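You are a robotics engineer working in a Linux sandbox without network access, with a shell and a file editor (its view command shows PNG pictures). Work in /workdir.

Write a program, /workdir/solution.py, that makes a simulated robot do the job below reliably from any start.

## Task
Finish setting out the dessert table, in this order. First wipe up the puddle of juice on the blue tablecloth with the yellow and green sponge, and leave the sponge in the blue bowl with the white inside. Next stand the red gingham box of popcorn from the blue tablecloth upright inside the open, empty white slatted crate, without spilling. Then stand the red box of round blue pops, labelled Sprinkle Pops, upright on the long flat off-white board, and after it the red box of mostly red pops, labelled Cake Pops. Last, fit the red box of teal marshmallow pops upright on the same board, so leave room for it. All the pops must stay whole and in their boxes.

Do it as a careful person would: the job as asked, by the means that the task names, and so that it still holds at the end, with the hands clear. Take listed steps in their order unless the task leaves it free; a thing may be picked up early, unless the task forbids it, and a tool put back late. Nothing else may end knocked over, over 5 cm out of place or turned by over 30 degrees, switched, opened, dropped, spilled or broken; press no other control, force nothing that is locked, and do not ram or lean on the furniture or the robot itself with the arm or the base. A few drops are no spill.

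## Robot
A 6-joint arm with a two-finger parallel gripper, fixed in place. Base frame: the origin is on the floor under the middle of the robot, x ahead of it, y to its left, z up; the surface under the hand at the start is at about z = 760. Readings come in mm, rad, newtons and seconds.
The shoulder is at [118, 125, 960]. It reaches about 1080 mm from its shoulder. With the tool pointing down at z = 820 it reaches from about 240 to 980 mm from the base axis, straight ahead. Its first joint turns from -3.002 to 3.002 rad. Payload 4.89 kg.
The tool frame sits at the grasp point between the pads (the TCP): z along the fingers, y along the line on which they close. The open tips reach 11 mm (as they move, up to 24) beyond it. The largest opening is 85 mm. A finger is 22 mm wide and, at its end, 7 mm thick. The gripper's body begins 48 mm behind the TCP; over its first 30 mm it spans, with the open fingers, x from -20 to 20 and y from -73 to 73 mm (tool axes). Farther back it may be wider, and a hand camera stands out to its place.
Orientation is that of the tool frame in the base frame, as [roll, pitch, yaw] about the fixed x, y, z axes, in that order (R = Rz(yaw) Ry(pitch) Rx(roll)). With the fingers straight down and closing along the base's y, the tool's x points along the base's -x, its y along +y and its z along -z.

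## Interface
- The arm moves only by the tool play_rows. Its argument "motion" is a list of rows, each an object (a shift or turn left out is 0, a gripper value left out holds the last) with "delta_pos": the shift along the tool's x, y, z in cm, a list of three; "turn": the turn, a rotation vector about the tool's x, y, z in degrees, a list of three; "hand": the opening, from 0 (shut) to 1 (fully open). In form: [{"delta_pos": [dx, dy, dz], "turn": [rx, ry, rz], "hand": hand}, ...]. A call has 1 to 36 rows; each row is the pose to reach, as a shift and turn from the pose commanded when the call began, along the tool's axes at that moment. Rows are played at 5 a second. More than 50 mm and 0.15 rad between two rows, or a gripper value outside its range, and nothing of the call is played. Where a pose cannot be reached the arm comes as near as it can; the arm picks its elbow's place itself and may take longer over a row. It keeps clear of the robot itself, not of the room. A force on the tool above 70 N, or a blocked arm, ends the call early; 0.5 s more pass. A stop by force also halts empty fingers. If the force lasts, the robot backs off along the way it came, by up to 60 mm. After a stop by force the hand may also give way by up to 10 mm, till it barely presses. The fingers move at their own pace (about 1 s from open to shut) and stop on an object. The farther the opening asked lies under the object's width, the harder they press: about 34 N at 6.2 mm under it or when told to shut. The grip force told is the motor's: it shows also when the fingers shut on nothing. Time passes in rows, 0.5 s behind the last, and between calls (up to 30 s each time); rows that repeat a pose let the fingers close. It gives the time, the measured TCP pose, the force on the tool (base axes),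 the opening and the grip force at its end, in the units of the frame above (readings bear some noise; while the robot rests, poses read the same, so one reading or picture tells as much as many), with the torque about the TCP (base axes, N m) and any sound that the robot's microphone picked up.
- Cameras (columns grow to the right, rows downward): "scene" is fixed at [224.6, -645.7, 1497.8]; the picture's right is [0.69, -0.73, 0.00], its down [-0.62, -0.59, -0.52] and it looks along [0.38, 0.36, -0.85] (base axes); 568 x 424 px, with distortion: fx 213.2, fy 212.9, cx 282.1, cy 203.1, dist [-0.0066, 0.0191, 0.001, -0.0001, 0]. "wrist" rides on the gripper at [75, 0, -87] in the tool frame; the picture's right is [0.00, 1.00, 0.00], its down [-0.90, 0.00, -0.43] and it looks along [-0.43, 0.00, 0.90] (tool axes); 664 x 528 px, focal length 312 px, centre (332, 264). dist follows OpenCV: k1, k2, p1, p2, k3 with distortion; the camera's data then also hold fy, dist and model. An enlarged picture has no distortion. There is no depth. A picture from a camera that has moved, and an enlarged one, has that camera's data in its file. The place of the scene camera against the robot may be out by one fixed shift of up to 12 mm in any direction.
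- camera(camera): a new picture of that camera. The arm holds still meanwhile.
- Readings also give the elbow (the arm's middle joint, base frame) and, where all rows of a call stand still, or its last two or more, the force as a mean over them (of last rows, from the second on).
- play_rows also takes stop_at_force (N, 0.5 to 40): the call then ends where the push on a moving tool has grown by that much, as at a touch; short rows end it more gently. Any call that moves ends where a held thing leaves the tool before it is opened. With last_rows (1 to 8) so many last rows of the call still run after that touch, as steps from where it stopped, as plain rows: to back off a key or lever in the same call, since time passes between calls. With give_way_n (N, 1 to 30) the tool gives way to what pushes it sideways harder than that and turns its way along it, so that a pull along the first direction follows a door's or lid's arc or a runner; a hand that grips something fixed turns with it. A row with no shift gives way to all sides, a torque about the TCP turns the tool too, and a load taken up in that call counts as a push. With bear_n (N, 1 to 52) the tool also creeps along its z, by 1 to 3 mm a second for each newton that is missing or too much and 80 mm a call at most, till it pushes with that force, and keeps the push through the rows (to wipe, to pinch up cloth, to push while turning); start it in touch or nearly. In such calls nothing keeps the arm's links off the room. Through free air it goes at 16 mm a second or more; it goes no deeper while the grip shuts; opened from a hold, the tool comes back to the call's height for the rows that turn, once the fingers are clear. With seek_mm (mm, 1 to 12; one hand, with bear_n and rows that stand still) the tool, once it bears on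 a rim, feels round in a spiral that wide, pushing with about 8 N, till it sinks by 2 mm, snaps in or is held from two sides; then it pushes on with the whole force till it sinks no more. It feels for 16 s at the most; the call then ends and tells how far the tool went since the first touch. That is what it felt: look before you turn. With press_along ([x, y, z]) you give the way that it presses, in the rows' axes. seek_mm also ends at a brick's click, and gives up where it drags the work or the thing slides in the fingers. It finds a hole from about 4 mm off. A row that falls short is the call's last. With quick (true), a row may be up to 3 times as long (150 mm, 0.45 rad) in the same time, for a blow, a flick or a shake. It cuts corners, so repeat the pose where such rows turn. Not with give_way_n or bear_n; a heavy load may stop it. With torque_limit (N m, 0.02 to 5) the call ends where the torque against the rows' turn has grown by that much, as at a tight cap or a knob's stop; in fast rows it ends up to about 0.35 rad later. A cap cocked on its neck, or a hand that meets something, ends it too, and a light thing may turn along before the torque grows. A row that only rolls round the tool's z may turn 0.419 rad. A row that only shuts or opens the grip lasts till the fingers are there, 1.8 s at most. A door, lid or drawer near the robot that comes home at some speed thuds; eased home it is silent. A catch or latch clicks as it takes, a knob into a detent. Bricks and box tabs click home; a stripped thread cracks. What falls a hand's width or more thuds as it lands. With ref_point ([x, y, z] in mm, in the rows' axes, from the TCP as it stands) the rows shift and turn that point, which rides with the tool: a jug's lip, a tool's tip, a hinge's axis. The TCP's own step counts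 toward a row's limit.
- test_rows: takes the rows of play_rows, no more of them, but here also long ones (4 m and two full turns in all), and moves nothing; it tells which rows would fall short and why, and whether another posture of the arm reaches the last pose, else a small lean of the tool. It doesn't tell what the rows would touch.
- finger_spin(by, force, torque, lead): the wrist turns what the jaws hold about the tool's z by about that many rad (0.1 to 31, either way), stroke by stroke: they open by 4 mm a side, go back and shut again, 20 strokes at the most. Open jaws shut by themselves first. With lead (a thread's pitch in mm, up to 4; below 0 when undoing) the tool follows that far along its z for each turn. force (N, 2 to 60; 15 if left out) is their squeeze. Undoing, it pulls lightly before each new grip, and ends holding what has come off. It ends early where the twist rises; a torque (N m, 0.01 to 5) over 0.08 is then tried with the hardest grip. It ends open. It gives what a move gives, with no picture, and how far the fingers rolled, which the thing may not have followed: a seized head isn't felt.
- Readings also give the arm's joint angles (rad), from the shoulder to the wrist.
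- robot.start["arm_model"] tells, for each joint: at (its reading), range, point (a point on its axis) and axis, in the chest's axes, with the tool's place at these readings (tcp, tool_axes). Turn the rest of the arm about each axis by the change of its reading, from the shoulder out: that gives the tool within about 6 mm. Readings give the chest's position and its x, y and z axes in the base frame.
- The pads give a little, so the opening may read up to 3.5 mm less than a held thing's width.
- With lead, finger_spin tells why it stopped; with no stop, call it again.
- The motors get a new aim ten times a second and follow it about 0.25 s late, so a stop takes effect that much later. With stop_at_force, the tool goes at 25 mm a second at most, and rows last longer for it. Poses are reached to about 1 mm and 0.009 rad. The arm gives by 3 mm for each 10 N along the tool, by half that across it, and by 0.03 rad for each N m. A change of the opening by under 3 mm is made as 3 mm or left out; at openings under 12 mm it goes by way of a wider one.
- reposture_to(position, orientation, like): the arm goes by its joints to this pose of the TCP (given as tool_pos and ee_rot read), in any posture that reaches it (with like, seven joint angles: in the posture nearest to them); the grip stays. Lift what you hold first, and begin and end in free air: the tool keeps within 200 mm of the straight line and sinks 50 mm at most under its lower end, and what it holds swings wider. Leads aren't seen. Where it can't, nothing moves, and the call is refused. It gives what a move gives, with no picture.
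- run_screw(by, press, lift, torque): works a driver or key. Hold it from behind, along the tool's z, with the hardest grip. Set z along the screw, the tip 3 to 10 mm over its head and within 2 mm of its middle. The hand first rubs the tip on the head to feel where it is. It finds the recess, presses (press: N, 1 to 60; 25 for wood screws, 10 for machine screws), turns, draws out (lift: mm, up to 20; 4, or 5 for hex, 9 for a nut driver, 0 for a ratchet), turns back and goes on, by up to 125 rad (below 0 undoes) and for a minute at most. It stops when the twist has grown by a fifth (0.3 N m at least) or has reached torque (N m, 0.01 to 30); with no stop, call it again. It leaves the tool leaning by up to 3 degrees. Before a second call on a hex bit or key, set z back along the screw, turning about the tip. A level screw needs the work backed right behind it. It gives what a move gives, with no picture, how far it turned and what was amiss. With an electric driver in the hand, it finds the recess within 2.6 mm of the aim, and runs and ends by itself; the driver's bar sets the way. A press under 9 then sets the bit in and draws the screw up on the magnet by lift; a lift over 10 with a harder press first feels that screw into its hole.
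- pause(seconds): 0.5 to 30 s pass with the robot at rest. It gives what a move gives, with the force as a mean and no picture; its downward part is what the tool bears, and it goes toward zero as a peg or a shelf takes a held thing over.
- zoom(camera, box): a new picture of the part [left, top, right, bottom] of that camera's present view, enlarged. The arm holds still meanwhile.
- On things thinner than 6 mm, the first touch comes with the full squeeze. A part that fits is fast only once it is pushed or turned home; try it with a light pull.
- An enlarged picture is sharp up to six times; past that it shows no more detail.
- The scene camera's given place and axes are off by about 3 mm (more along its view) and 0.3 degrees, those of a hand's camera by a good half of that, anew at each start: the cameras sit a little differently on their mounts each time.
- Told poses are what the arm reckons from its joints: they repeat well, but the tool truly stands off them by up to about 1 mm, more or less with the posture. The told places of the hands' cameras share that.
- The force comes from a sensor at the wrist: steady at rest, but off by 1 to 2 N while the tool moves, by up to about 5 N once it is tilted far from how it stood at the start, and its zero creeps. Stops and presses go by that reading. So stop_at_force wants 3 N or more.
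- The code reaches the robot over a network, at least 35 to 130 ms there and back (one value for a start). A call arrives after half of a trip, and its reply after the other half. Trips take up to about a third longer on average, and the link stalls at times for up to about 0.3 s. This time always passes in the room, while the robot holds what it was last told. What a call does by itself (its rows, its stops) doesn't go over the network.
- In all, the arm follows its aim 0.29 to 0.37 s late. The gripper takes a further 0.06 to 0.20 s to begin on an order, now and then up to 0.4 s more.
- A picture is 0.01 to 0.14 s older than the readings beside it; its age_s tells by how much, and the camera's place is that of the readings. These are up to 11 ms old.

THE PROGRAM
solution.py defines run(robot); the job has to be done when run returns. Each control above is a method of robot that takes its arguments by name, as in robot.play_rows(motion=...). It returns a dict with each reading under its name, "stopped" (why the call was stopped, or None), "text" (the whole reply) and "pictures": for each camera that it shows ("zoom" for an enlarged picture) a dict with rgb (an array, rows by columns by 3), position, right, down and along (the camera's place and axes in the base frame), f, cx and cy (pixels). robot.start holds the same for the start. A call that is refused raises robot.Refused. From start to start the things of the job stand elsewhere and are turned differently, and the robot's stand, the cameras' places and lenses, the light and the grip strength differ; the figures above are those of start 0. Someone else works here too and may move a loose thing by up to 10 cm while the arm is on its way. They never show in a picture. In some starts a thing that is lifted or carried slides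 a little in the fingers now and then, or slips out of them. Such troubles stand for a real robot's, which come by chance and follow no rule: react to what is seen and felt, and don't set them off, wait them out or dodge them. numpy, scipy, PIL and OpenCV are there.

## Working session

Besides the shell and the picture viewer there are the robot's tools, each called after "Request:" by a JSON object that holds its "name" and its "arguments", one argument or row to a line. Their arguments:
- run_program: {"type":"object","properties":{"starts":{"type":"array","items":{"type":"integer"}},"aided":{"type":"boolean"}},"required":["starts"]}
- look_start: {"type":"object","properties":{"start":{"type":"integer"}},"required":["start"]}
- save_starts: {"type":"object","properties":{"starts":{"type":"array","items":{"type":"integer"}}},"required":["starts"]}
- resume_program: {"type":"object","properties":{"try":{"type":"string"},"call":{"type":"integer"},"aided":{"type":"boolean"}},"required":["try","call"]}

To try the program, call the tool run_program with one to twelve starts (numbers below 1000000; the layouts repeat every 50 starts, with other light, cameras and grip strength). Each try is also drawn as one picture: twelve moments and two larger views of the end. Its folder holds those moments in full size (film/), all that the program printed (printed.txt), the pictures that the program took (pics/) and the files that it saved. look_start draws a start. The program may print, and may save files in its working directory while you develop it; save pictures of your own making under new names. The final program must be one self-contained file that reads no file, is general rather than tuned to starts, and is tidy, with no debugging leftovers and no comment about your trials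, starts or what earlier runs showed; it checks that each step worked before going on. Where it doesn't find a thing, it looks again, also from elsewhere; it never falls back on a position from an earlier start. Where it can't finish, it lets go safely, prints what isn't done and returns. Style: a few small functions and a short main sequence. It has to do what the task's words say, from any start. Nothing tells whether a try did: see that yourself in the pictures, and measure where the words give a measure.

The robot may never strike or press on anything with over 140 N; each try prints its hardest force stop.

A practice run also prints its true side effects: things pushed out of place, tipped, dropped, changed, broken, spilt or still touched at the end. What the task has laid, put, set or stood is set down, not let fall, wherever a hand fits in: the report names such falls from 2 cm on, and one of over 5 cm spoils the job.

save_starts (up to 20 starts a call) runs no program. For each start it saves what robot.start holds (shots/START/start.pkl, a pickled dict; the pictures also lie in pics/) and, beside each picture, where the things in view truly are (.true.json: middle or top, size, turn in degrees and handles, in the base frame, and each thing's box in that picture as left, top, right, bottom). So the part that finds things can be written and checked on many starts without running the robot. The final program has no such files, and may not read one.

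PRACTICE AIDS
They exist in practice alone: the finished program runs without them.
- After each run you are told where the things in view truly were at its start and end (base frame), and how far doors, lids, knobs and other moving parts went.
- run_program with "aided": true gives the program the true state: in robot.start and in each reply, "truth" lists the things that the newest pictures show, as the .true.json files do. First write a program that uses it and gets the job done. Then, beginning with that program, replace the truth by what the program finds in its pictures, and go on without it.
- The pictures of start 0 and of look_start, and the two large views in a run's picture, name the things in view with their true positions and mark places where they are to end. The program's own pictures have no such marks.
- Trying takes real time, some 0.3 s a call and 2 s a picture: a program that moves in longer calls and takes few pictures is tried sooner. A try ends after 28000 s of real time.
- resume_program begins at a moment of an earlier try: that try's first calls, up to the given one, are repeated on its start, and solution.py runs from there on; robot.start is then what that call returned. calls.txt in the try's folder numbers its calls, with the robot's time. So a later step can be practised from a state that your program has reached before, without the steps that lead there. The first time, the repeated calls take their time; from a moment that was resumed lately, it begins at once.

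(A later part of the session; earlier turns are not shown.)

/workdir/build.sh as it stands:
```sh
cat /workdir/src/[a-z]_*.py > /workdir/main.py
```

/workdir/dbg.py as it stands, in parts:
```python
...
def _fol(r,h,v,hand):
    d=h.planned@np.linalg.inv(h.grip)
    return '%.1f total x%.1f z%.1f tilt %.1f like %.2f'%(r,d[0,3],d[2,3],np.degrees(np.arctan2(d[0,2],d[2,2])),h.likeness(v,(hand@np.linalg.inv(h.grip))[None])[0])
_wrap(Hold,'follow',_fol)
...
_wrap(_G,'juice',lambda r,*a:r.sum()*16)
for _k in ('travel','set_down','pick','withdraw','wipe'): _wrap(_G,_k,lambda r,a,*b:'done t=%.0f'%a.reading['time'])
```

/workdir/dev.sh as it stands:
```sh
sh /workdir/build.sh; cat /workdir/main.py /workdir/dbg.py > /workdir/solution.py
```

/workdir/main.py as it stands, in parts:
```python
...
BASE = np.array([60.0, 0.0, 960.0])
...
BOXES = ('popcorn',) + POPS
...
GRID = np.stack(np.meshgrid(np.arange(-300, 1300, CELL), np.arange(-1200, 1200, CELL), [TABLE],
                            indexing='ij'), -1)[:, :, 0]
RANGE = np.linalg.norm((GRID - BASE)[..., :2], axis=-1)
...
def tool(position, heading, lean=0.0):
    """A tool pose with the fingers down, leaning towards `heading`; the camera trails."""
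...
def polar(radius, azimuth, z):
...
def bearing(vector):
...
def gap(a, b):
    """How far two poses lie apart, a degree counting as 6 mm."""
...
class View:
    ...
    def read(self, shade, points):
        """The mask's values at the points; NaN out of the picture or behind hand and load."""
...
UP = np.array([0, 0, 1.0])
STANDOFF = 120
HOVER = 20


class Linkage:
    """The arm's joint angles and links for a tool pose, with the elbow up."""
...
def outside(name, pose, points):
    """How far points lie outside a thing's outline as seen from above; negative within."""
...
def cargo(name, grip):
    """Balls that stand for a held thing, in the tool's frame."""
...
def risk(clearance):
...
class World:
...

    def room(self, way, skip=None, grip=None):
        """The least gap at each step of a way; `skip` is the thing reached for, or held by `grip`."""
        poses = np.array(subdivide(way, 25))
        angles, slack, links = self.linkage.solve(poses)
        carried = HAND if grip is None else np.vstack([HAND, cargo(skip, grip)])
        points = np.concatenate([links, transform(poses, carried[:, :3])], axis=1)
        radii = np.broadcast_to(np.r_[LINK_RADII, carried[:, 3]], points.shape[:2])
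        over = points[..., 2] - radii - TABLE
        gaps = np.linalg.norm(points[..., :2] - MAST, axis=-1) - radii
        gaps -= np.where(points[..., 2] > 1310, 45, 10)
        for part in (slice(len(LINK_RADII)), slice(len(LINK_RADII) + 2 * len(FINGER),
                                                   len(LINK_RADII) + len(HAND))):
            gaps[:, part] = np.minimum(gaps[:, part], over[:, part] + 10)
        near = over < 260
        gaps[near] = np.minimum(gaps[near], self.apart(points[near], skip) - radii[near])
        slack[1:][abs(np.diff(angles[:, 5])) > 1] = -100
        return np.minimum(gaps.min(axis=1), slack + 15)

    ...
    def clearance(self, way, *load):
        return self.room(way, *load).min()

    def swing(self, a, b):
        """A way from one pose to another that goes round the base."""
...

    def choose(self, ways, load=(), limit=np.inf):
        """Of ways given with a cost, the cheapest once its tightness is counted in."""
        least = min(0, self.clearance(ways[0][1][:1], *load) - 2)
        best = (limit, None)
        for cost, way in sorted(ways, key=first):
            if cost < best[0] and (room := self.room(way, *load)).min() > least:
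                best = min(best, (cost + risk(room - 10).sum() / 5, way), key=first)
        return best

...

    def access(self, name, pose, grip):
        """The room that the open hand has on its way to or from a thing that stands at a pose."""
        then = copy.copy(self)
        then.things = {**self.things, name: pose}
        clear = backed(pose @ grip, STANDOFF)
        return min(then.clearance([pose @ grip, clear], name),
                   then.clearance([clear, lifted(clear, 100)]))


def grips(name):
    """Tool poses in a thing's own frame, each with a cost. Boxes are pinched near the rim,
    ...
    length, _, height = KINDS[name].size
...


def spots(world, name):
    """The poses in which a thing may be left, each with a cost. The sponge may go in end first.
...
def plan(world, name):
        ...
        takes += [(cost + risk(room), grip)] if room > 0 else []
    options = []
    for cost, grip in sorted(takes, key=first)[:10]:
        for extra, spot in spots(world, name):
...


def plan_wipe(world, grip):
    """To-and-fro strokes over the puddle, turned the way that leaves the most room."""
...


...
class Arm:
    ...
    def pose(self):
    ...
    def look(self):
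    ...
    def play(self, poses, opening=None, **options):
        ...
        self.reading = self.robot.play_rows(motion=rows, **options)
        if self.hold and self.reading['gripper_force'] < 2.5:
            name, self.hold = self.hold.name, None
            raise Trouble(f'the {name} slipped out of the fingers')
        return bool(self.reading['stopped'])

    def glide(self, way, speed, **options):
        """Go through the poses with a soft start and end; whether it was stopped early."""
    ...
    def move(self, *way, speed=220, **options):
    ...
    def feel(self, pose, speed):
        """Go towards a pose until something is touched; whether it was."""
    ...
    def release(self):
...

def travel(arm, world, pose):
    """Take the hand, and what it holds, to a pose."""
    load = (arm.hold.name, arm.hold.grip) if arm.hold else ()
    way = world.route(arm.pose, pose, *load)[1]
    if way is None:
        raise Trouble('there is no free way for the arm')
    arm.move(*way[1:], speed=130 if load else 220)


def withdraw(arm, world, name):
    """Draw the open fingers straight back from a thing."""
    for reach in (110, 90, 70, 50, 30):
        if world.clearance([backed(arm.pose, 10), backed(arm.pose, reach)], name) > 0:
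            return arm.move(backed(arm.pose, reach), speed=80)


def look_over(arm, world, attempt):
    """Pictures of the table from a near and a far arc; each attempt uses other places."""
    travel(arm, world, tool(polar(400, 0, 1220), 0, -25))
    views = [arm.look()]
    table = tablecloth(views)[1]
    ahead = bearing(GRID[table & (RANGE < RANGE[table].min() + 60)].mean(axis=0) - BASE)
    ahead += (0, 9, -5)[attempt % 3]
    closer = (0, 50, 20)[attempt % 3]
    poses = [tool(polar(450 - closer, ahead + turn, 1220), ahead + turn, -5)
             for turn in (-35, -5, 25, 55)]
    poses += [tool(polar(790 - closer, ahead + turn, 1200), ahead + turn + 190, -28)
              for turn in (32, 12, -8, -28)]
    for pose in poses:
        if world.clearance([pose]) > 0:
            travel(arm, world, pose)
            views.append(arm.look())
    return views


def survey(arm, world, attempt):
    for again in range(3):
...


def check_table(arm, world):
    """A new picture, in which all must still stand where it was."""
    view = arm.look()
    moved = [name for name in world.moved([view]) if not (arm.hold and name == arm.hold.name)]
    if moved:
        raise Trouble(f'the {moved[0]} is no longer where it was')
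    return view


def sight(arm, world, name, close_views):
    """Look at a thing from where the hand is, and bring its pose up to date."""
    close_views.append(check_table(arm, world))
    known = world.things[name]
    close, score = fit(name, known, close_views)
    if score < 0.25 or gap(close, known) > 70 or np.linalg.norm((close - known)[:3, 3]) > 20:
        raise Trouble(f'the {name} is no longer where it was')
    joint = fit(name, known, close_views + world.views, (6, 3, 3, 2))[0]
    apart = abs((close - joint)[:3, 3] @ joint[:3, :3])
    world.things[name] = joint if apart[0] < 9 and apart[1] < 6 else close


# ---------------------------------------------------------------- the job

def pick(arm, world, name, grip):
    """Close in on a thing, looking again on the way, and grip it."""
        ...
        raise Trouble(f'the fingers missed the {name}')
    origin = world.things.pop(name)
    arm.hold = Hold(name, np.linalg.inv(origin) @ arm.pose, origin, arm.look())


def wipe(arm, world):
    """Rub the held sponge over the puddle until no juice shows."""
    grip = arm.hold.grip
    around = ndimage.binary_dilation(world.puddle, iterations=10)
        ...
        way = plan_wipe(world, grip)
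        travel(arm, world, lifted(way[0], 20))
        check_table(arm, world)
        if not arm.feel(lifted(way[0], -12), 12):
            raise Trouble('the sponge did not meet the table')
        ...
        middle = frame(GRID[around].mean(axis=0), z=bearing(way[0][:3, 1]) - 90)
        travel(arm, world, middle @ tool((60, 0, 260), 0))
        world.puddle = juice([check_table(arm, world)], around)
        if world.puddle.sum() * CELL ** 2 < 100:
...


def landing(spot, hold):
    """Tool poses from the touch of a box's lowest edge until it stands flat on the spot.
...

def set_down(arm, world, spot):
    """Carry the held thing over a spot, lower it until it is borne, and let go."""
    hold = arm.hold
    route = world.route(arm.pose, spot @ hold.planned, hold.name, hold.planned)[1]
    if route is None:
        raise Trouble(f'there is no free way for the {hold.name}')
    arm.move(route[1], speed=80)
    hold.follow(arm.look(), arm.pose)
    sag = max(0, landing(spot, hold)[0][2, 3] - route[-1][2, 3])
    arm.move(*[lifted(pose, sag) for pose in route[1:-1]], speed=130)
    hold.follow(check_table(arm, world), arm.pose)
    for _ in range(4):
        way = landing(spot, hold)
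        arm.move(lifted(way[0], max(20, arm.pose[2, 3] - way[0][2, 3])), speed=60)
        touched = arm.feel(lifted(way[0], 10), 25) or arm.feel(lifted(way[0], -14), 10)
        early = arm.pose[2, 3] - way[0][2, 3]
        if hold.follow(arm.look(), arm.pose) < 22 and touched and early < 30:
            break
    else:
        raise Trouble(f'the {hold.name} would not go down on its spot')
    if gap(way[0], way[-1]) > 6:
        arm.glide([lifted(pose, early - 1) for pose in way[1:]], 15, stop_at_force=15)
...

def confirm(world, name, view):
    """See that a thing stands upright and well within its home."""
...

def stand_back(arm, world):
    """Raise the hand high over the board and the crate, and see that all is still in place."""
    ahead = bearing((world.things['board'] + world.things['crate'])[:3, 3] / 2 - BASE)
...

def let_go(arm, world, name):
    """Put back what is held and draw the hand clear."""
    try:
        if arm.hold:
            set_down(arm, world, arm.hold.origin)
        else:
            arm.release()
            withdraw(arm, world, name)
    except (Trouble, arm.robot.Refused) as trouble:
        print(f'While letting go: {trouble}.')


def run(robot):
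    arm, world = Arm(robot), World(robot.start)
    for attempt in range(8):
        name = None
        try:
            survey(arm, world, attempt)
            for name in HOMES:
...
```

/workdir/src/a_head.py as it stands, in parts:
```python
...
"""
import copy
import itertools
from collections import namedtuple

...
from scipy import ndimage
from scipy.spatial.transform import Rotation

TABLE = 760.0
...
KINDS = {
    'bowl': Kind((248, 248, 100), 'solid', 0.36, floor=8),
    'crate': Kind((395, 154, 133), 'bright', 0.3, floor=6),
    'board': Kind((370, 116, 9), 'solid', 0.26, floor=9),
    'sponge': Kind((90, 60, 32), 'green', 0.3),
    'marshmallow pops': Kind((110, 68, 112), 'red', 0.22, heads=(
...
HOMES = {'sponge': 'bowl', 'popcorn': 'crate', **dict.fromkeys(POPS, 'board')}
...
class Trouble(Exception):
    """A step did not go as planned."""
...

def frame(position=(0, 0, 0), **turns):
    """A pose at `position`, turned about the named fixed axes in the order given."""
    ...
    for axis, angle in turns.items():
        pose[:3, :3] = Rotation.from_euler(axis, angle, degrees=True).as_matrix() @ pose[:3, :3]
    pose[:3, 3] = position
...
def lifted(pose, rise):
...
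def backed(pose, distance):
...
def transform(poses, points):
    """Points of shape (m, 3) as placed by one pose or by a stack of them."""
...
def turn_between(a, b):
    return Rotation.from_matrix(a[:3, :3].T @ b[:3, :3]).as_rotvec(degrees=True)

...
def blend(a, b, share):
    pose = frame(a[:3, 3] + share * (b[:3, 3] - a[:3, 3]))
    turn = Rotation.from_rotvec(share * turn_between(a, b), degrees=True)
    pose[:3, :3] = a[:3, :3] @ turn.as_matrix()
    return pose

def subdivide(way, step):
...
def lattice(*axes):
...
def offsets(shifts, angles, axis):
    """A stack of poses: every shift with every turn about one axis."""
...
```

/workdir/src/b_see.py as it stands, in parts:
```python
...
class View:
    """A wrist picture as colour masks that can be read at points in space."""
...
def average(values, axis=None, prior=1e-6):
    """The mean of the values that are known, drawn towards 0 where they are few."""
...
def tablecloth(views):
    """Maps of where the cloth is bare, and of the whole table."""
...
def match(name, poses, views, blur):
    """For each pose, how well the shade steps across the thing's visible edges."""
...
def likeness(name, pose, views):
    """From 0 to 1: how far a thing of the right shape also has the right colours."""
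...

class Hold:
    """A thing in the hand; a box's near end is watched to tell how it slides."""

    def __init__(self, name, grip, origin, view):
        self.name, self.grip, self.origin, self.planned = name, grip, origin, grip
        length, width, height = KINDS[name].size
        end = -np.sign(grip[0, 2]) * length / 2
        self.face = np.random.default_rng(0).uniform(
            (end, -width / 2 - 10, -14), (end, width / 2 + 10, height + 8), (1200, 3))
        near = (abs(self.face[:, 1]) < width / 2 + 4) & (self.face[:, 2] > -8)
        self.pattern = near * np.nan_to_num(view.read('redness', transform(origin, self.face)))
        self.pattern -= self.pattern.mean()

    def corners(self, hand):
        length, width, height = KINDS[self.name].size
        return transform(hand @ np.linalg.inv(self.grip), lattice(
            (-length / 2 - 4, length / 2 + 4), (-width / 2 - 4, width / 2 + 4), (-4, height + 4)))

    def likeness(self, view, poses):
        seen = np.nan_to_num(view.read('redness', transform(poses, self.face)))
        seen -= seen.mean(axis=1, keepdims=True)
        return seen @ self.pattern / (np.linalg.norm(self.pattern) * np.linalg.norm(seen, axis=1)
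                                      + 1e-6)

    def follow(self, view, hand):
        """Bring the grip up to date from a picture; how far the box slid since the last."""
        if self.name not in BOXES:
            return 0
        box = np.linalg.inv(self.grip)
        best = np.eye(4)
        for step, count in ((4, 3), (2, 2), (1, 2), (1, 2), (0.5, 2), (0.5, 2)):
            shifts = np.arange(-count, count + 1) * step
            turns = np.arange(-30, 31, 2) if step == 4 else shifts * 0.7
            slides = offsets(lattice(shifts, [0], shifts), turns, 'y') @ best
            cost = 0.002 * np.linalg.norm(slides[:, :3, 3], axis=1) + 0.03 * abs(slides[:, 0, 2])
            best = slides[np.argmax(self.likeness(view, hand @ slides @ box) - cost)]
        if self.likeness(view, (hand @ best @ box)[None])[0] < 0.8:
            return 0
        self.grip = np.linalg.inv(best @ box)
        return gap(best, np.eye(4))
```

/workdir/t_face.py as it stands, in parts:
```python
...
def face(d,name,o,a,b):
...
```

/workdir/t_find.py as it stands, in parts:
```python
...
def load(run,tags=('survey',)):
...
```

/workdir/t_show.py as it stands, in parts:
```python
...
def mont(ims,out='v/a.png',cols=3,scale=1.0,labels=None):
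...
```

```bash
cd /workdir; python - <<'E'
p='src/a_head.py'; s=open(p).read()
s=s.replace("from scipy.spatial.transform import Rotation\n","")
s=s.replace('''def frame(position''','''def rotation(vector):
    return cv2.Rodrigues(np.radians(vector))[0]


def frame(position''')
s=s.replace("Rotation.from_euler(axis, angle, degrees=True).as_matrix() @ pose[:3, :3]","rotation([float(angle) * (axis == name) for name in 'xyz']) @ pose[:3, :3]")
s=s.replace("return Rotation.from_matrix(a[:3, :3].T @ b[:3, :3]).as_rotvec(degrees=True)","return np.degrees(cv2.Rodrigues(a[:3, :3].T @ b[:3, :3])[0].ravel())")
s=s.replace('''    turn = Rotation.from_rotvec(share * turn_between(a, b), degrees=True)
    pose[:3, :3] = a[:3, :3] @ turn.as_matrix()
''','''    pose[:3, :3] = a[:3, :3] @ rotation(share * turn_between(a, b))
''')
open(p,'w').write(s)
p='src/c_plan.py'; s=open(p).read()
old=s[s.index("    def choose(self"):s.index("    def access(self")]
new='''    def judge(self, way, *load):
        """What a way costs for being tight, and whether it is free. A load costs for being
        high as well, since that is where a slip does harm."""
        way = np.array(subdivide(way, 25))
        room = self.room(way, *load)
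        cost = risk(room - 10).sum() / 5
        if load:
            drops = way[1:, 2, 3] - load[1][2, 3] - TABLE
            steps = np.linalg.norm(np.diff(way[:, :3, 3], axis=0), axis=1)
            cost += steps @ np.interp(drops, (30, 70, 270), (0, 0.006, 0.01))
        return cost, room.min() > min(0, room[0] - 2)

    def route(self, a, b):
        """A way for the empty hand: up, backing out first if need be, across and down."""
        ways = []
        for out, z in itertools.product((a, backed(a, 100)), (1140, 1080, 1020, 960, 0)):
            way = [a, out, *self.swing(*(lifted(end, max(0, z - end[2, 3])) for end in (out, b))), b]
            cost, free = self.judge(way)
            ways.append((not free, cost + 0.05 * len(ways), way))
        blocked, _, way = min(ways, key=lambda option: option[:2])
        return None if blocked else way

    def detour(self, a, b, back, lead, x, y, turn, share, rise):
        """A low way for a load. It backs out, bulges and turns aside on the way, rises after a
        share of it and ends with a straight lead."""
        low = max(a[2, 3], b[2, 3] + HOVER)
        out = backed(lifted(a, 10), back) if back else a
        entry = frame(lead * np.cross(UP, b[:3, 1])) @ b
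        path = self.swing(*(lifted(end, max(0, low - end[2, 3])) for end in (out, entry)))
        for k, bulge in enumerate(np.sin(np.linspace(0, np.pi, len(path)))):
            at = path[k][:3, 3]
            path[k] = frame(at + bulge * np.array([x, y, 0]), z=bulge * turn) @ frame(-at) @ path[k]
        path.append(lifted(b, low - b[2, 3]))
        k = int(share * len(path))
        return [a, out, *path[:k + 1], *[lifted(pose, rise) for pose in path[k:]], b]

    def haul(self, a, b, name, grip):
        """The cost and the poses of the best way found for a load, by varying a detour."""
        @functools.cache
        def cost(settings):
            tightness, free = self.judge(self.detour(a, b, *settings), name, grip)
            return not free, tightness

        found = []
        for rise in (0, 165):
            settings = (0, 0, 0, 0, 0, 0, rise)
            for k, values in 3 * list(enumerate(DETOURS)):
                settings = min((settings[:k] + (value,) + settings[k + 1:] for value in values), key=cost)
            found.append(settings)
        best = min(found, key=cost)
        return (np.inf, None) if cost(best)[0] else (cost(best)[1], self.detour(a, b, *best))

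'''
s=s.replace(old,new)
s=s.replace("HOVER = 20\n","""HOVER = 20
DETOURS = ((0, 110), (0, 70, 140), (0, -45, 45, -90, 90), (0, -45, 45, -90, 90), (0, -25, 25),
           (0, 0.15, 0.3, 0.4, 0.5, 0.6, 0.7), (0, 25, 50, 90, 135, 165, 195))
""")
s=s.replace('''    def room(self, way, skip=None, grip=None):
        """The least gap at each step of a way; `skip` is the thing reached for, or held by `grip`."""
        poses = np.array(subdivide(way, 25))
''','''    def room(self, poses, skip=None, grip=None):
        """The least gap at each pose; `skip` is the thing reached for, or held by `grip`."""
''')
s=s.replace("return self.room(way, *load).min()","return self.room(np.array(subdivide(way, 25)), *load).min()")
old=s[s.index("    options = []\n    for cost, grip in sorted(takes"):s.index("def plan_wipe")]
new='''    options = {}
    for cost, grip in sorted(takes, key=first)[:10]:
        for index, (extra, spot) in enumerate(spots(world, name)):
            over = lifted(spot @ grip, KINDS[HOMES[name]].size[2] + HOVER)
            room = min(world.access(name, spot, grip), world.clearance([over, spot @ grip], name, grip))
            if room > 0:
                option = (cost + extra + risk(room), grip, spot)
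                options.setdefault((index, grip[1, 1] > 0), []).append(option)
    plans = [(cost + world.haul(world.things[name] @ grip, spot @ grip, name, grip)[0] / 4, grip, spot)
             for cost, grip, spot in sorted((min(alike, key=first) for alike in options.values()),
                                            key=first)[:4]]
    cost, grip, spot = min(plans, key=first, default=(np.inf, None, None))
    if cost == np.inf:
        raise Trouble(f'there is no room to move the {name}')
    return grip, spot


'''
s=s.replace(old,new)
open(p,'w').write(s)
p='src/a_head.py'; s=open(p).read()
s=s.replace("import copy\n","import copy\nimport functools\n")
open(p,'w').write(s)
E
sh build.sh; python t_all.py 0 3 6 8 > v/p0.txt & python t_all.py 18 27 49 9 > v/p1.txt; wait; cat v/p0.txt v/p1.txt; python -c "
import main; print(len(main.HAND),len(main.cargo('marshmallow pops',main.np.eye(4))))"
```

```text
0|sp 0,0,0 c29 41 18 29 H444/936|po 45,-31,-90 c43 20 14 29 H689/874|sp 45,-32,-118 c50 35 22 19 H0/311|ca 55,-34,118 c43 23 23 43 H0/461|ma 75,-34,-0 c28 36 17 19 H0/562 23s
3|sp 0,0,0 c38 57 18 29 H405/686|po 25,-5,-90 c77 50 14 46 H705/934|sp 45,-32,-118 c50 36 27 26 H0/311|ca 50,-34,118 c45 25 25 44 H0/319|ma 75,-34,0 c30 36 17 19 H0/563 24s
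6|sp -10,0,0 c35 28 18 29 H406/665|po 35,-31,-90 c6 6 8 30 H822/848|sp 45,-32,-118 c50 35 15 13 H0/310|ca 55,-34,118 c43 31 31 41 H0/461|ma 75,-34,-0 c35 35 17 19 H0/564 17s
8|sp 0,0,0 c31 46 18 29 H426/638|po 35,31,-90 c51 44 14 30 H668/900|sp 45,-32,-118 c50 35 15 12 H0/310|ca 55,-34,118 c43 33 33 43 H0/461|ma 75,-34,0 c25 36 17 19 H0/561 18s
18|sp -20,0,0 c38 23 18 29 H416/817|po 25,-5,-90 c59 68 14 46 H703/934|sp 45,-32,-118 c50 35 32 26 H0/377|ca 50,-34,118 c44 16 16 44 H0/353|ma 75,-34,0 c35 35 17 19 H0/564 23s
27|sp 20,18,21 c34 19 9 30 H428/638|po 35,31,-90 c41 14 14 30 H718/897|sp 45,-32,-118 c50 35 15 12 H0/310|ca 55,-34,118 c43 33 33 43 H0/461|ma 75,-34,0 c25 36 17 19 H0/561 19s
49|sp 0,0,0 c27 45 18 29 H444/1052|po 35,-31,-90 c19 19 14 30 H683/820|sp 45,-32,-118 c50 35 23 19 H0/311|ca 55,-34,118 c43 23 23 42 H0/461|ma 75,-34,-0 c28 36 17 19 H0/562 22s
9|sp 0,18,0 c18 6 0 24 H557/1014|po 25,-5,-90 c52 46 14 46 H719/833|sp 45,-32,-118 c38 35 22 19 H0/311|ca 55,-34,118 c43 23 23 43 H0/461|ma 75,-34,-0 c28 36 17 19 H0/562 20s
175 153
```

```bash
cd /workdir; python - <<'E'
p='src/c_plan.py'; s=open(p).read()
s=s.replace("cost = risk(room - 10).sum() / 5","cost = risk(2 * room - 22).sum() / 5")
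s=s.replace("            cost += steps @ np.interp(drops, (30, 70, 270), (0, 0.006, 0.01))","            harm = np.interp(drops, (30, 70, 270), (0, 0.006, 0.01))\n            cost += steps @ harm * (1 if load[0] in BOXES else 0.2)")
open(p,'w').write(s)
E
sh build.sh; cat > t_trk.py <<'E'
from t_id import *
import re
def pairs():
    for run in sorted(glob.glob('runs/01[56]_start*')):
        L=open(run+'/log.txt').read().split('\n'); k=0; box=None
        for i,l in enumerate(L):
            if l.startswith('  look'): k=int(l.split()[1])
            m=re.match(r'sight (.*?)\((.*?)\)',l)
            if m: x,y,z,a=map(float,m[2].split()); name=m[1]; pose=frame((x,y,z),z=a)
            if l.startswith('pick done'): box=(run,name,pose,k,[]); 
            if l.startswith('follow') and box: box[4].append(k)
            if l.startswith(('set_down','TROUBLE')) and box:
                if box[1]!='sponge' and box[4]: yield box
                box=None
ld=lambda run,k:pickle.load(open(f'{run}/d{k:03d}.pkl','rb'))
def corr(a,b):
    a=a-a.mean(); b=b-b.mean(); return a@b/np.linalg.norm(a)/np.linalg.norm(b)
if __name__=='__main__':
  for run,n,pose,k,ks in pairs():
    if n!='popcorn': continue
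    d=ld(run,k); v=View(d['pic']); h=Hold(n,np.linalg.inv(pose)@d['pose'],pose,v); s=run[5:]
    L,W,H=KINDS[n].size
    for j in ks[:2]:
        e=ld(run,j); u=View(e['pic']); box=e['pose']@np.linalg.inv(h.grip); s+=' | %.2f'%h.likeness(u,box[None])[0]
        for m,top in ((-3,-12),(3,-12)):
            I=(abs(h.face[:,1])<W/2+m)&(h.face[:,2]>-m)&(h.face[:,2]<H+top)
            s+=' %.2f'%corr(np.nan_to_num(v.read('redness',transform(pose,h.face[I]))),np.nan_to_num(u.read('redness',transform(box,h.face[I]))))
    print(s)
E
python t_trk.py; grep -h follow runs/016*/log.txt | awk '{print $NF, $2}' | sort -n | awk '{printf "%s/%s ",$1,$2}'
```

```text
015_start105 | 0.98 0.98 0.98 | 0.27 0.65 0.47
016_start100 | 0.79 0.58 0.66 | 0.13 0.24 0.13
016_start103 | 0.97 0.98 0.98 | 0.32 0.74 0.55
016_start106 | 0.86 0.97 0.88 | 0.44 0.78 0.68
016_start27 | 0.94 0.94 0.95
016_start27 | 0.92 0.91 0.93 | 0.67 0.95 0.86
016_start68 | 0.99 0.99 0.99 | 0.10 0.14 0.18
-0.06/0.0 -0.06/0.0 -0.03/0.0 -0.03/0.0 -0.02/0.0 -0.01/0.0 -0.01/0.0 -0.00/0.0 0.00/0.0 0.00/0.0 0.00/0.0 0.01/0.0 0.01/0.0 0.04/0.0 0.07/0.0 0.07/0.0 0.08/0.0 0.08/0.0 0.09/0.0 0.19/0.0 0.23/0.0 0.24/0.0 0.29/0.0 0.29/0.0 0.32/0.0 0.33/0.0 0.34/0.0 0.40/0.0 0.44/0.0 0.44/0.0 0.51/0.0 0.51/0.0 0.53/0.0 0.65/0.0 0.66/0.0 0.74/0.0 0.78/0.0 0.85/2.1 0.86/0.0 0.87/2.1 0.88/2.1 0.89/4.2 0.90/2.5 0.92/2.1 0.93/9.9 0.94/0.0 0.94/5.7 0.95/2.1 0.95/24.0 0.95/3.6 0.95/3.6 0.95/4.2 0.95/4.2 0.95/4.2 0.95/6.3 0.95/8.4 0.96/0.0 0.96/0.5 0.96/0.5 0.96/2.1 0.96/4.2 0.96/5.7 0.97/0.0 0.97/0.5 0.97/0.5 0.97/0.5 0.97/2.1 0.97/4.2 0.97/45.3 0.98/0.0 0.98/12.9 0.98/133.2 0.98/19.8 0.98/2.1 0.98/2.1 0.98/2.1 0.98/2.1 0.98/2.1 0.98/2.1 0.98/4.2 0.98/4.2 0.99/0.0 0.99/0.5 0.99/0.5 0.99/14.1 
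```

```bash
cd /workdir; grep -E -B1 "^follow ([1-9][0-9]+\.)" runs/016*/log.txt | grep -v "^--" | cut -c6-110; python - <<'E'
from t_trk import *
from t_show import mont
ims=[];lab=[]
for run,n,pose,k,ks in pairs():
    if n=='popcorn' and run[-3:] in('100','t68'):
        for j in [k]+ks[:3]: ims.append(ld(run,j)['pic']['rgb']); lab.append(run[-3:]+' %d'%j)
mont(ims,cols=4,scale=.6,labels=lab)
E
```

```text
016_start100/log.txt-moved 
016_start100/log.txt:follow 45.3 total x-15.0 z-5.3 tilt 7.9 like 0.97
016_start103/log.txt-  look 48
016_start103/log.txt:follow 19.8 total x-5.6 z-1.9 tilt 3.3 like 0.98
016_start106/log.txt-moved 
016_start106/log.txt:follow 24.0 total x-7.6 z-2.3 tilt 4.0 like 0.95
016_start27/log.txt-  look 68
016_start27/log.txt:follow 133.2 total x-37.6 z-14.4 tilt 22.2 like 0.98
016_start68/log.txt-  look 40
016_start68/log.txt:follow 14.1 total x-4.0 z-1.3 tilt 2.3 like 0.99
016_start68/log.txt-  look 48
016_start68/log.txt:follow 12.9 total x-4.3 z-2.9 tilt 2.1 like 0.98
```

View /workdir/v/a.png

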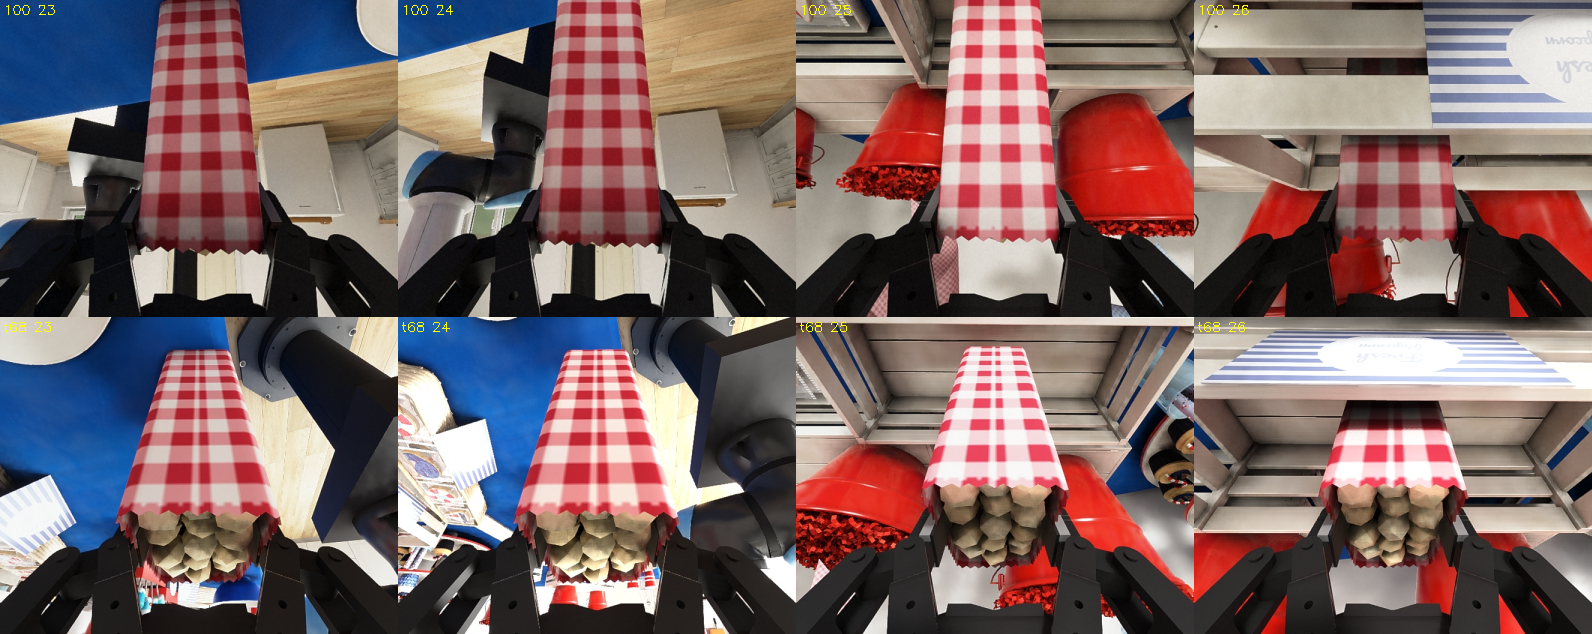

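```bash
cd /workdir; python - <<'E'
p='src/b_see.py'; s=open(p).read()
old=s[s.index("class Hold:"):]
new='''class Hold:
    """A thing in the hand; a box's near end is watched to tell how it slides."""

    def __init__(self, name, origin, hand, view):
        self.name, self.origin = name, origin
        self.grip = self.planned = np.linalg.inv(origin) @ hand
        length, width, height = KINDS[name].size
        end = -np.sign(self.grip[0, 2]) * length / 2
        margin = -3 if name == 'popcorn' else 10
        self.face = np.random.default_rng(0).uniform(
            (end, -width / 2 - margin, -margin), (end, width / 2 + margin, height + margin - 2), (1200, 3))
        near = (abs(self.face[:, 1]) < width / 2 + 4) & (self.face[:, 2] > -8)
        self.pattern = near * view.read('redness', transform(origin, self.face))

    def corners(self, hand):
        length, width, height = KINDS[self.name].size
        return transform(hand @ np.linalg.inv(self.grip), lattice(
            (-length / 2 - 4, length / 2 + 4), (-width / 2 - 4, width / 2 + 4), (-4, height + 4)))

    def likeness(self, view, poses):
        """For each pose of the box, how well its end correlates with its first picture."""
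        seen = view.read('redness', transform(poses, self.face))
        a, b = (values - average(values, axis=1)[:, None]
                for values in (seen + 0 * self.pattern, self.pattern + 0 * seen))
        return average(a * b, 1, 20) / np.sqrt(average(a * a, 1) * average(b * b, 1) + 1e-9)

    def follow(self, view, hand):
        """Bring the grip up to date from a picture; whether the thing was recognised."""
        if self.name not in BOXES:
            return True
        pivot = frame(self.grip[:3, 3])
        before = hand @ np.linalg.inv(self.grip) @ pivot
        slides = offsets(lattice(range(-12, 13, 4), [0], range(-36, 9, 4)), range(-26, 27, 2), 'y')
        for step in (2, 1, 1, 0.5, 0.5, 0):
            cost = 0.002 * np.linalg.norm(slides[:, :3, 3], axis=1) + 0.05 * abs(slides[:, 0, 2])
            likeness = self.likeness(view, before @ slides @ np.linalg.inv(pivot))
            best = np.argmax(likeness - cost)
            shifts = np.arange(-2, 3) * step
            slides = offsets(lattice(shifts, [0], shifts), shifts * 0.7, 'y') @ slides[best]
        if likeness[best] > 0.7:
            self.grip = pivot @ np.linalg.inv(before @ slides[0]) @ hand
        return likeness[best] > 0.7

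    def slid(self):
        """Whether the thing has slid so far that it should be taken anew."""
        return (np.linalg.norm((self.grip - self.planned)[:3, 3]) > 10
                or np.linalg.norm(turn_between(self.grip, self.planned)) > 10)


'''
s=s.replace(old,new)
open(p,'w').write(s)
s=open('t_trk.py').read()
s=s[:s.index("if __name__")]+'''if __name__=='__main__':
  for run,n,pose,k,ks in list(pairs())[int(sys.argv[1])::2]:
    d=ld(run,k); v=View(d['pic']); h=Hold(n,pose,d['pose'],v); s=run[5:]+' '+n[:4]; t0=time.time()
    for j in ks:
        e=ld(run,j); u=View(e['pic']); ok=h.follow(u,e['pose']); dd=h.planned@np.linalg.inv(h.grip); m=(h.planned-h.grip)[:3,3]
        s+=' | %d %.2f x%.0f z%.0f t%.1f'%(ok,h.likeness(u,(e['pose']@np.linalg.inv(h.grip))[None])[0],m[0],m[2],np.degrees(np.arctan2(dd[0,2],dd[2,2])))
    print(s,'%.1fs'%((time.time()-t0)/len(ks)))
'''
open('t_trk.py','w').write(s)
E
sh build.sh; python t_trk.py 0 > v/p0.txt & python t_trk.py 1 > v/p1.txt; wait; sort -k2,2 v/p0.txt v/p1.txt
```

```text
015_start105 cake | 1 0.97 x0 z0 t0.0 | 1 0.95 x-0 z-0 t0.0 | 1 0.95 x0 z-0 t0.0 0.3s
016_start100 cake | 1 0.97 x0 z-0 t0.0 | 1 0.96 x-0 z-1 t8.5 | 1 0.96 x-0 z-1 t8.4 0.3s
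016_start103 cake | 1 0.97 x0 z0 t-0.0 | 1 0.95 x-0 z0 t0.3 | 1 0.96 x0 z0 t0.3 0.3s
016_start106 cake | 1 0.95 x0 z0 t0.0 | 1 0.93 x0 z0 t4.3 | 1 0.94 x0 z-0 t4.7 0.3s
016_start27 cake | 1 0.95 x-0 z-0 t-0.0 | 1 0.96 x-1 z1 t0.3 | 1 0.97 x-2 z1 t0.3 0.3s
016_start68 cake | 1 0.97 x0 z0 t2.4 | 1 0.96 x0 z0 t3.1 | 1 0.96 x0 z0 t3.4 0.3s
015_start105 mars | 1 0.96 x-0 z0 t-0.0 | 1 0.92 x0 z-0 t0.7 | 1 0.86 x1 z-0 t0.3 0.3s
016_start103 mars | 1 0.96 x-0 z0 t3.1 | 1 0.93 x-0 z0 t3.4 | 1 0.87 x1 z-0 t4.1 0.3s
016_start106 mars | 1 0.95 x0 z0 t0.0 | 1 0.93 x-1 z-4 t4.6 | 1 0.84 x-1 z-4 t4.6 0.3s
016_start27 mars | 1 0.97 x-0 z-0 t0.0 | 1 0.93 x-1 z-4 t4.6 | 1 0.85 x-0 z-4 t2.6 0.3s
016_start68 mars | 1 0.97 x-0 z-2 t3.4 | 1 0.95 x-0 z-3 t5.6 | 1 0.87 x0 z-2 t4.5 0.3s
015_start105 popc | 1 0.97 x0 z-0 t0.0 | 0 0.62 x0 z-0 t0.0 | 0 0.29 x0 z-0 t0.0 0.4s
016_start100 popc | 1 0.88 x0 z-2 t1.8 | 1 0.78 x1 z-6 t4.1 | 0 0.34 x1 z-6 t4.1 0.3s
016_start103 popc | 1 0.97 x-0 z1 t-0.3 | 1 0.75 x1 z1 t-0.0 | 0 0.32 x1 z1 t-0.0 0.3s
016_start106 popc | 1 0.95 x-0 z0 t-0.0 | 1 0.84 x0 z-1 t0.2 | 0 0.34 x0 z-1 t0.2 0.3s
016_start27 popc | 1 0.89 x1 z1 t0.4 | 1 0.93 x1 z1 t0.4 | 0 0.33 x1 z1 t0.4 0.3s
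016_start27 popc | 1 0.91 x0 z0 t0.0 0.3s
016_start68 popc | 1 0.98 x0 z-0 t0.0 | 1 0.88 x-0 z-12 t-0.3 | 0 0.39 x-0 z-12 t-0.3 0.3s
015_start105 spri | 1 0.96 x0 z0 t0.0 | 1 0.94 x0 z0 t0.0 | 1 0.94 x1 z-0 t0.3 0.4s
016_start100 spri | 1 0.96 x-0 z0 t-0.0 | 1 0.95 x1 z-0 t1.3 | 1 0.94 x1 z-1 t1.6 0.3s
016_start103 spri | 1 0.97 x-0 z0 t-0.3 | 1 0.95 x0 z0 t0.4 | 1 0.95 x0 z-0 t0.4 0.3s
016_start106 spri | 1 0.96 x0 z-1 t-0.0 | 1 0.94 x0 z-1 t0.7 | 1 0.93 x-0 z1 t1.4 0.3s
016_start27 spri | 1 0.97 x5 z-9 t22.4 | 1 0.93 x5 z-9 t22.8 | 1 0.93 x5 z-9 t23.1 0.3s
016_start68 spri | 1 0.97 x0 z0 t0.0 | 1 0.95 x0 z-0 t1.0 | 1 0.94 x1 z-1 t1.0 0.3s
```

```bash
cd /workdir; python - <<'E'
p='src/b_see.py'; s=open(p).read()
s=s.replace("        if likeness[best] > 0.7:\n","        if recognised := likeness[best] > 0.55:\n").replace("        return likeness[best] > 0.7\n","        return recognised\n")
open(p,'w').write(s)

p='src/c_plan.py'; s=open(p).read()
s=s.replace('''def grips(name):''','''def parking(world, hand, hold):
    """The place on the cloth straight below a load, if it can be left there; else None."""
    pose = hand @ np.linalg.inv(hold.planned)
    spot = frame((*pose[:2, 3], TABLE), z=bearing(pose[:3, 0]))
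    length, width, _ = KINDS[hold.name].size
    outline = transform(spot, lattice((-length / 2, 0, length / 2), (-width / 2, 0, width / 2), [0]))
    free = (all(outside(name, other, outline).min() > 8 for name, other in world.things.items())
            and world.clearance([hand, spot @ hold.planned], hold.name, hold.planned) > 5
            and world.access(hold.name, spot, hold.planned) > 5)
    return spot if free else None


def grips(name):''')
open(p,'w').write(s)

p='src/d_act.py'; s=open(p).read()
s=s.replace('''        if self.hold and self.reading['gripper_force'] < 2.5:
            name, self.hold = self.hold.name, None
''','''        if self.hold and self.reading['gripper_force'] < 2.5:
            self.reading = {**self.robot.pause(seconds=1), 'stopped': self.reading['stopped']}
        if self.hold and self.reading['gripper_force'] < 2.5:
            name, self.hold = self.hold.name, None
''')
old=s[s.index("def travel(arm"):s.index("def survey(arm")]
new='''def travel(arm, world, pose):
    way = world.route(arm.pose, pose)
    if way is None:
        raise Trouble('there is no free way for the arm')
    arm.move(*way[1:])


def withdraw(arm, world, name):
    """Draw the open fingers straight back from a thing."""
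    for reach in range(STANDOFF, 20, -20):
        if world.clearance([backed(arm.pose, 10), backed(arm.pose, reach)], name) > 0:
            return arm.move(backed(arm.pose, reach), speed=80)


def look_over(arm, world, attempt):
    """Pictures of the table from a near and a far arc; each attempt uses other places."""
    travel(arm, world, tool(polar(400, 0, 1220), 0, -25))
    views = [arm.look()]
    table = tablecloth(views)[1]
    ahead = bearing(GRID[table & (RANGE < RANGE[table].min() + 60)].mean(axis=0) - BASE)
    ahead += (0, 9, -5)[attempt % 3]
    inset = (0, 50, 25)[attempt % 3]
    poses = [tool(polar(450 + inset, ahead + turn, 1220), ahead + turn, -5)
             for turn in (-35, -5, 25, 55)]
    poses += [tool(polar(790 - inset, ahead + turn, 1200), ahead + turn + 190, -28)
              for turn in (32, 12, -8, -28)]
    for pose in poses:
        if way := world.route(arm.pose, pose):
            arm.glide(way[1:], 220)
            views.append(arm.look())
    return views


'''
s=s.replace(old,new)
s=s.replace('''    origin = world.things.pop(name)
    arm.hold = Hold(name, np.linalg.inv(origin) @ arm.pose, origin, arm.look())
''','''    view = arm.look()
    arm.hold = Hold(name, world.things.pop(name), arm.pose, view)


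def carry(arm, world, spot):
    """Take the load to just over a spot, checking the hold after each leg. Near the table a box
    goes slowly, so that the hand would not run into it after a slip."""
    hold = arm.hold
    way = world.haul(arm.pose, spot @ hold.planned, hold.name, hold.planned)[1]
    if way is None:
        raise Trouble(f'there is no free way for the {hold.name}')
    ceiling = TABLE + hold.planned[2, 3] + 2 * HOVER if hold.name in BOXES else 0
    for low, stretch in itertools.groupby(subdivide(way[:-1], 30)[1:], lambda at: at[2, 3] < ceiling):
        stretch = list(stretch)
        for leg in np.array_split(stretch, len(stretch) // (6 if low else 12) + 1):
            sag = max(0, landing(spot, hold)[0][2, 3] - way[-1][2, 3])
            pace = {'speed': 45, 'stop_at_force': 7} if low else {'speed': 120}
            arm.move(*[lifted(pose, sag) for pose in leg], **pace)
            held_well = hold.follow(check_table(arm, world), arm.pose) and not hold.slid()
            if not held_well and parking(world, arm.pose, hold) is not None:
                raise Trouble(f'the {hold.name} slid in the fingers')
''')
s=s.replace('''        travel(arm, world, lifted(way[0], 20))
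        check_table(arm, world)
''','''        carry(arm, world, way[0] @ np.linalg.inv(grip))
''')
s=s.replace('''        travel(arm, world, middle @ tool((60, 0, 260), 0))
''','''        carry(arm, world, middle @ tool((60, 0, 240), 0) @ np.linalg.inv(grip))
''')
old=s[s.index("def set_down(arm"):s.index("def confirm(")]
new='''def set_down(arm, world, spot):
    """Lower the load on a spot until it is borne, and let go."""
    hold = arm.hold
    for _ in range(4):
        way, grip = landing(spot, hold), hold.grip
        arm.move(lifted(way[0], max(8, arm.pose[2, 3] - way[0][2, 3])), speed=60)
        touched = arm.feel(lifted(way[0], 8), 25) or arm.feel(lifted(way[0], -14), 10)
        early = arm.pose[2, 3] - way[0][2, 3]
        hold.follow(arm.look(), arm.pose)
        if gap(hold.grip, grip) < 22 and early < 35 and (touched or hold.name == 'sponge'):
            break
    else:
        raise Trouble(f'the {hold.name} would not go down on its spot')
    if gap(way[0], way[-1]) > 6:
        arm.glide([lifted(pose, early - 1) for pose in way[1:]], 15, stop_at_force=15)
    arm.release()
    world.things[hold.name] = spot
    withdraw(arm, world, hold.name)


'''
s=s.replace(old,new)
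s=s.replace('''        wipe(arm, world)
    set_down(''','''        wipe(arm, world)
    carry(arm, world, spot)
    set_down(''')
old=s[s.index("def let_go(arm"):s.index("def run(robot")]
new='''def let_go(arm, world, name):
    """Set down what is held, below the hand or where it came from, and draw the hand clear."""
    for _ in range(3):
        try:
            if not arm.hold:
                arm.release()
                return withdraw(arm, world, name)
            spot = parking(world, arm.pose, arm.hold)
            if spot is None:
                carry(arm, world, spot := arm.hold.origin)
            return set_down(arm, world, spot)
        except (Trouble, arm.robot.Refused) as trouble:
            print(f'While letting go: {trouble}.')


'''
s=s.replace(old,new)
s=s.replace("for attempt in range(8):","for attempt in range(12):")
s=s.replace("            let_go(arm, world, name)\n","            if name:\n                let_go(arm, world, name)\n")
s=s.replace("            stand_back(arm, world)\n","            name = None\n            stand_back(arm, world)\n")
open(p,'w').write(s)
s=open('dbg.py').read()
s=s.replace("return '%.1f total x%.1f z%.1f tilt %.1f like %.2f'%(r,d[0,3],d[2,3],","m=(h.planned-h.grip)[:3,3]\n    return '%d x%.1f z%.1f tilt %.1f like %.2f'%(r,m[0],m[2],")
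s=s.replace("'wipe'):","'wipe','carry'):").replace("tag='',","tag='',hold=self.hold and (self.hold.name,self.hold.grip),")
open('dbg.py','w').write(s)
E
sh dev.sh; python -m pyflakes main.py 2>/dev/null
```

```text
(no output)
```

Request:
{"name": "run_program", "arguments": {
  "starts": [100,104]
}}

```text
start 100: the program ran to its end; ended at 477 s after 207 calls; force stops 0; side effects: none; picture: runs/018_start100/film.png
truly, at the start (base frame, mm): sponge middle [208.0, -293.0, 776.0]; gingham popcorn box middle [46.0, -457.0, 842.0], turned -52.0 degrees; right popcorn crate top [577.0, -832.0, 766.0], turned -157.0 degrees; sprinkle pop box middle [615.0, -403.0, 816.0], turned -135.0 degrees; long white board middle [839.0, -517.0, 764.0], turned -135.0 degrees; cake pop box middle [707.0, -240.0, 816.0], turned -135.0 degrees; marshmallow pop box middle [403.0, -403.0, 816.0], turned -135.0 degrees; marshmallow pop middle [407.0, -378.0, 864.0], turned -135.0 degrees; marshmallow pop middle [391.0, -395.0, 865.0], turned -135.0 degrees; marshmallow pop middle [420.0, -408.0, 866.0], turned -135.0 degrees; marshmallow pop middle [404.0, -425.0, 868.0], turned -135.0 degrees; marshmallow pop middle [436.0, -392.0, 862.0], turned -134.0 degrees; marshmallow pop middle [425.0, -362.0, 859.0], turned -136.0 degrees; marshmallow pop middle [388.0, -440.0, 865.0], turned -136.0 degrees; marshmallow pop middle [376.0, -411.0, 859.0], turned -134.0 degrees; marshmallow pop middle [359.0, -428.0, 864.0], turned -134.0 degrees
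truly, at the end (base frame, mm): sponge middle [786.0, 236.0, 784.0]; gingham popcorn box middle [581.0, -834.0, 848.0], turned 113.0 degrees; sprinkle pop box middle [759.0, -601.0, 825.0], turned 134.0 degrees; long white board middle [839.0, -517.0, 764.0], turned -135.0 degrees; cake pop box middle [928.0, -435.0, 825.0], turned 134.0 degrees; marshmallow pop box middle [843.0, -519.0, 825.0], turned 135.0 degrees; blue sprinkle cake pop middle [730.0, -605.0, 882.0], turned 134.0 degrees; blue sprinkle cake pop middle [752.0, -628.0, 883.0], turned 135.0 degrees; blue sprinkle cake pop middle [749.0, -571.0, 873.0], turned 140.0 degrees; blue sprinkle cake pop middle [773.0, -650.0, 884.0], turned 136.0 degrees; chocolate cake pop middle [772.0, -595.0, 869.0], turned 134.0 degrees; marshmallow pop middle [806.0, -503.0, 874.0], turned 134.0 degrees; marshmallow pop middle [821.0, -520.0, 877.0], turned 135.0 degrees; marshmallow pop middle [837.0, -536.0, 875.0], turned 135.0 degrees; marshmallow pop middle [818.0, -474.0, 873.0], turned 136.0 degrees; wrapped sailboat biscuit middle [595.0, -645.0, 831.0], turned -168.0 degrees
truly, parts that move: right medium pinwheel vanes turns from 0 (shut) to 360 (open) degrees: 0 at the start, 0 to 0 on the way, 0 at the end
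Looking again: the popcorn is no longer where it was.
The dessert table is set out.

start 104: the program ran to its end; ended at 1765 s after 807 calls; force stops 0; side effects: cake pop broken; picture: runs/018_start104/film.png
truly, at the start (base frame, mm): sponge middle [415.0, -238.0, 776.0]; spare bowl top [721.0, 28.0, 768.0], turned -135.0 degrees; gingham popcorn box middle [290.0, -342.0, 842.0], turned -123.0 degrees; sprinkle pop box middle [651.0, -438.0, 816.0], turned -135.0 degrees; long white board middle [874.0, -553.0, 764.0], turned -135.0 degrees; cake pop box middle [743.0, -276.0, 816.0], turned -135.0 degrees; marshmallow pop box middle [439.0, -438.0, 816.0], turned -135.0 degrees; marshmallow pop middle [460.0, -397.0, 859.0], turned -136.0 degrees; marshmallow pop middle [443.0, -414.0, 864.0], turned -135.0 degrees; marshmallow pop middle [472.0, -427.0, 862.0], turned -134.0 degrees; marshmallow pop middle [455.0, -444.0, 866.0], turned -135.0 degrees; marshmallow pop middle [426.0, -430.0, 865.0], turned -135.0 degrees; marshmallow pop middle [439.0, -460.0, 868.0], turned -135.0 degrees; blue sprinkle cake pop middle [621.0, -448.0, 864.0], turned -134.0 degrees; marshmallow pop middle [411.0, -446.0, 859.0], turned -134.0 degrees; chocolate cake pop middle [644.0, -425.0, 860.0], turned -135.0 degrees
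truly, at the end (base frame, mm): sponge middle [720.0, 26.0, 784.0]; spare bowl top [721.0, 28.0, 768.0], turned -135.0 degrees; gingham popcorn box middle [531.0, -897.0, 848.0], turned -67.0 degrees; right popcorn crate top [612.0, -868.0, 766.0], turned -157.0 degrees; sprinkle pop box middle [957.0, -468.0, 825.0], turned 134.0 degrees; long white board middle [874.0, -553.0, 764.0], turned -135.0 degrees; cake pop box middle [756.0, -277.0, 814.0], turned -125.0 degrees; marshmallow pop box middle [439.0, -438.0, 816.0], turned -135.0 degrees; marshmallow pop middle [423.0, -475.0, 865.0], turned -136.0 degrees; marshmallow pop middle [394.0, -463.0, 864.0], turned -134.0 degrees; marshmallow pop middle [439.0, -460.0, 868.0], turned -135.0 degrees
truly, parts that move: right medium pinwheel vanes turns from 0 (shut) to 360 (open) degrees: 0 at the start, 0 to 0 on the way, 0 at the end
Looking again: not found: cake pops.
Looking again: not found: cake pops.
Looking again: not found: cake pops.
Looking again: not found: cake pops.
Looking again: not found: cake pops.
Looking again: not found: cake pops.
Looking again: not found: cake pops.
Looking again: not found: cake pops.
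Looking again: not found: cake pops.
Looking again: not found: cake pops.
Looking again: not found: cake pops.
Looking again: not found: cake pops.
Not done: cake pops, marshmallow pops
```

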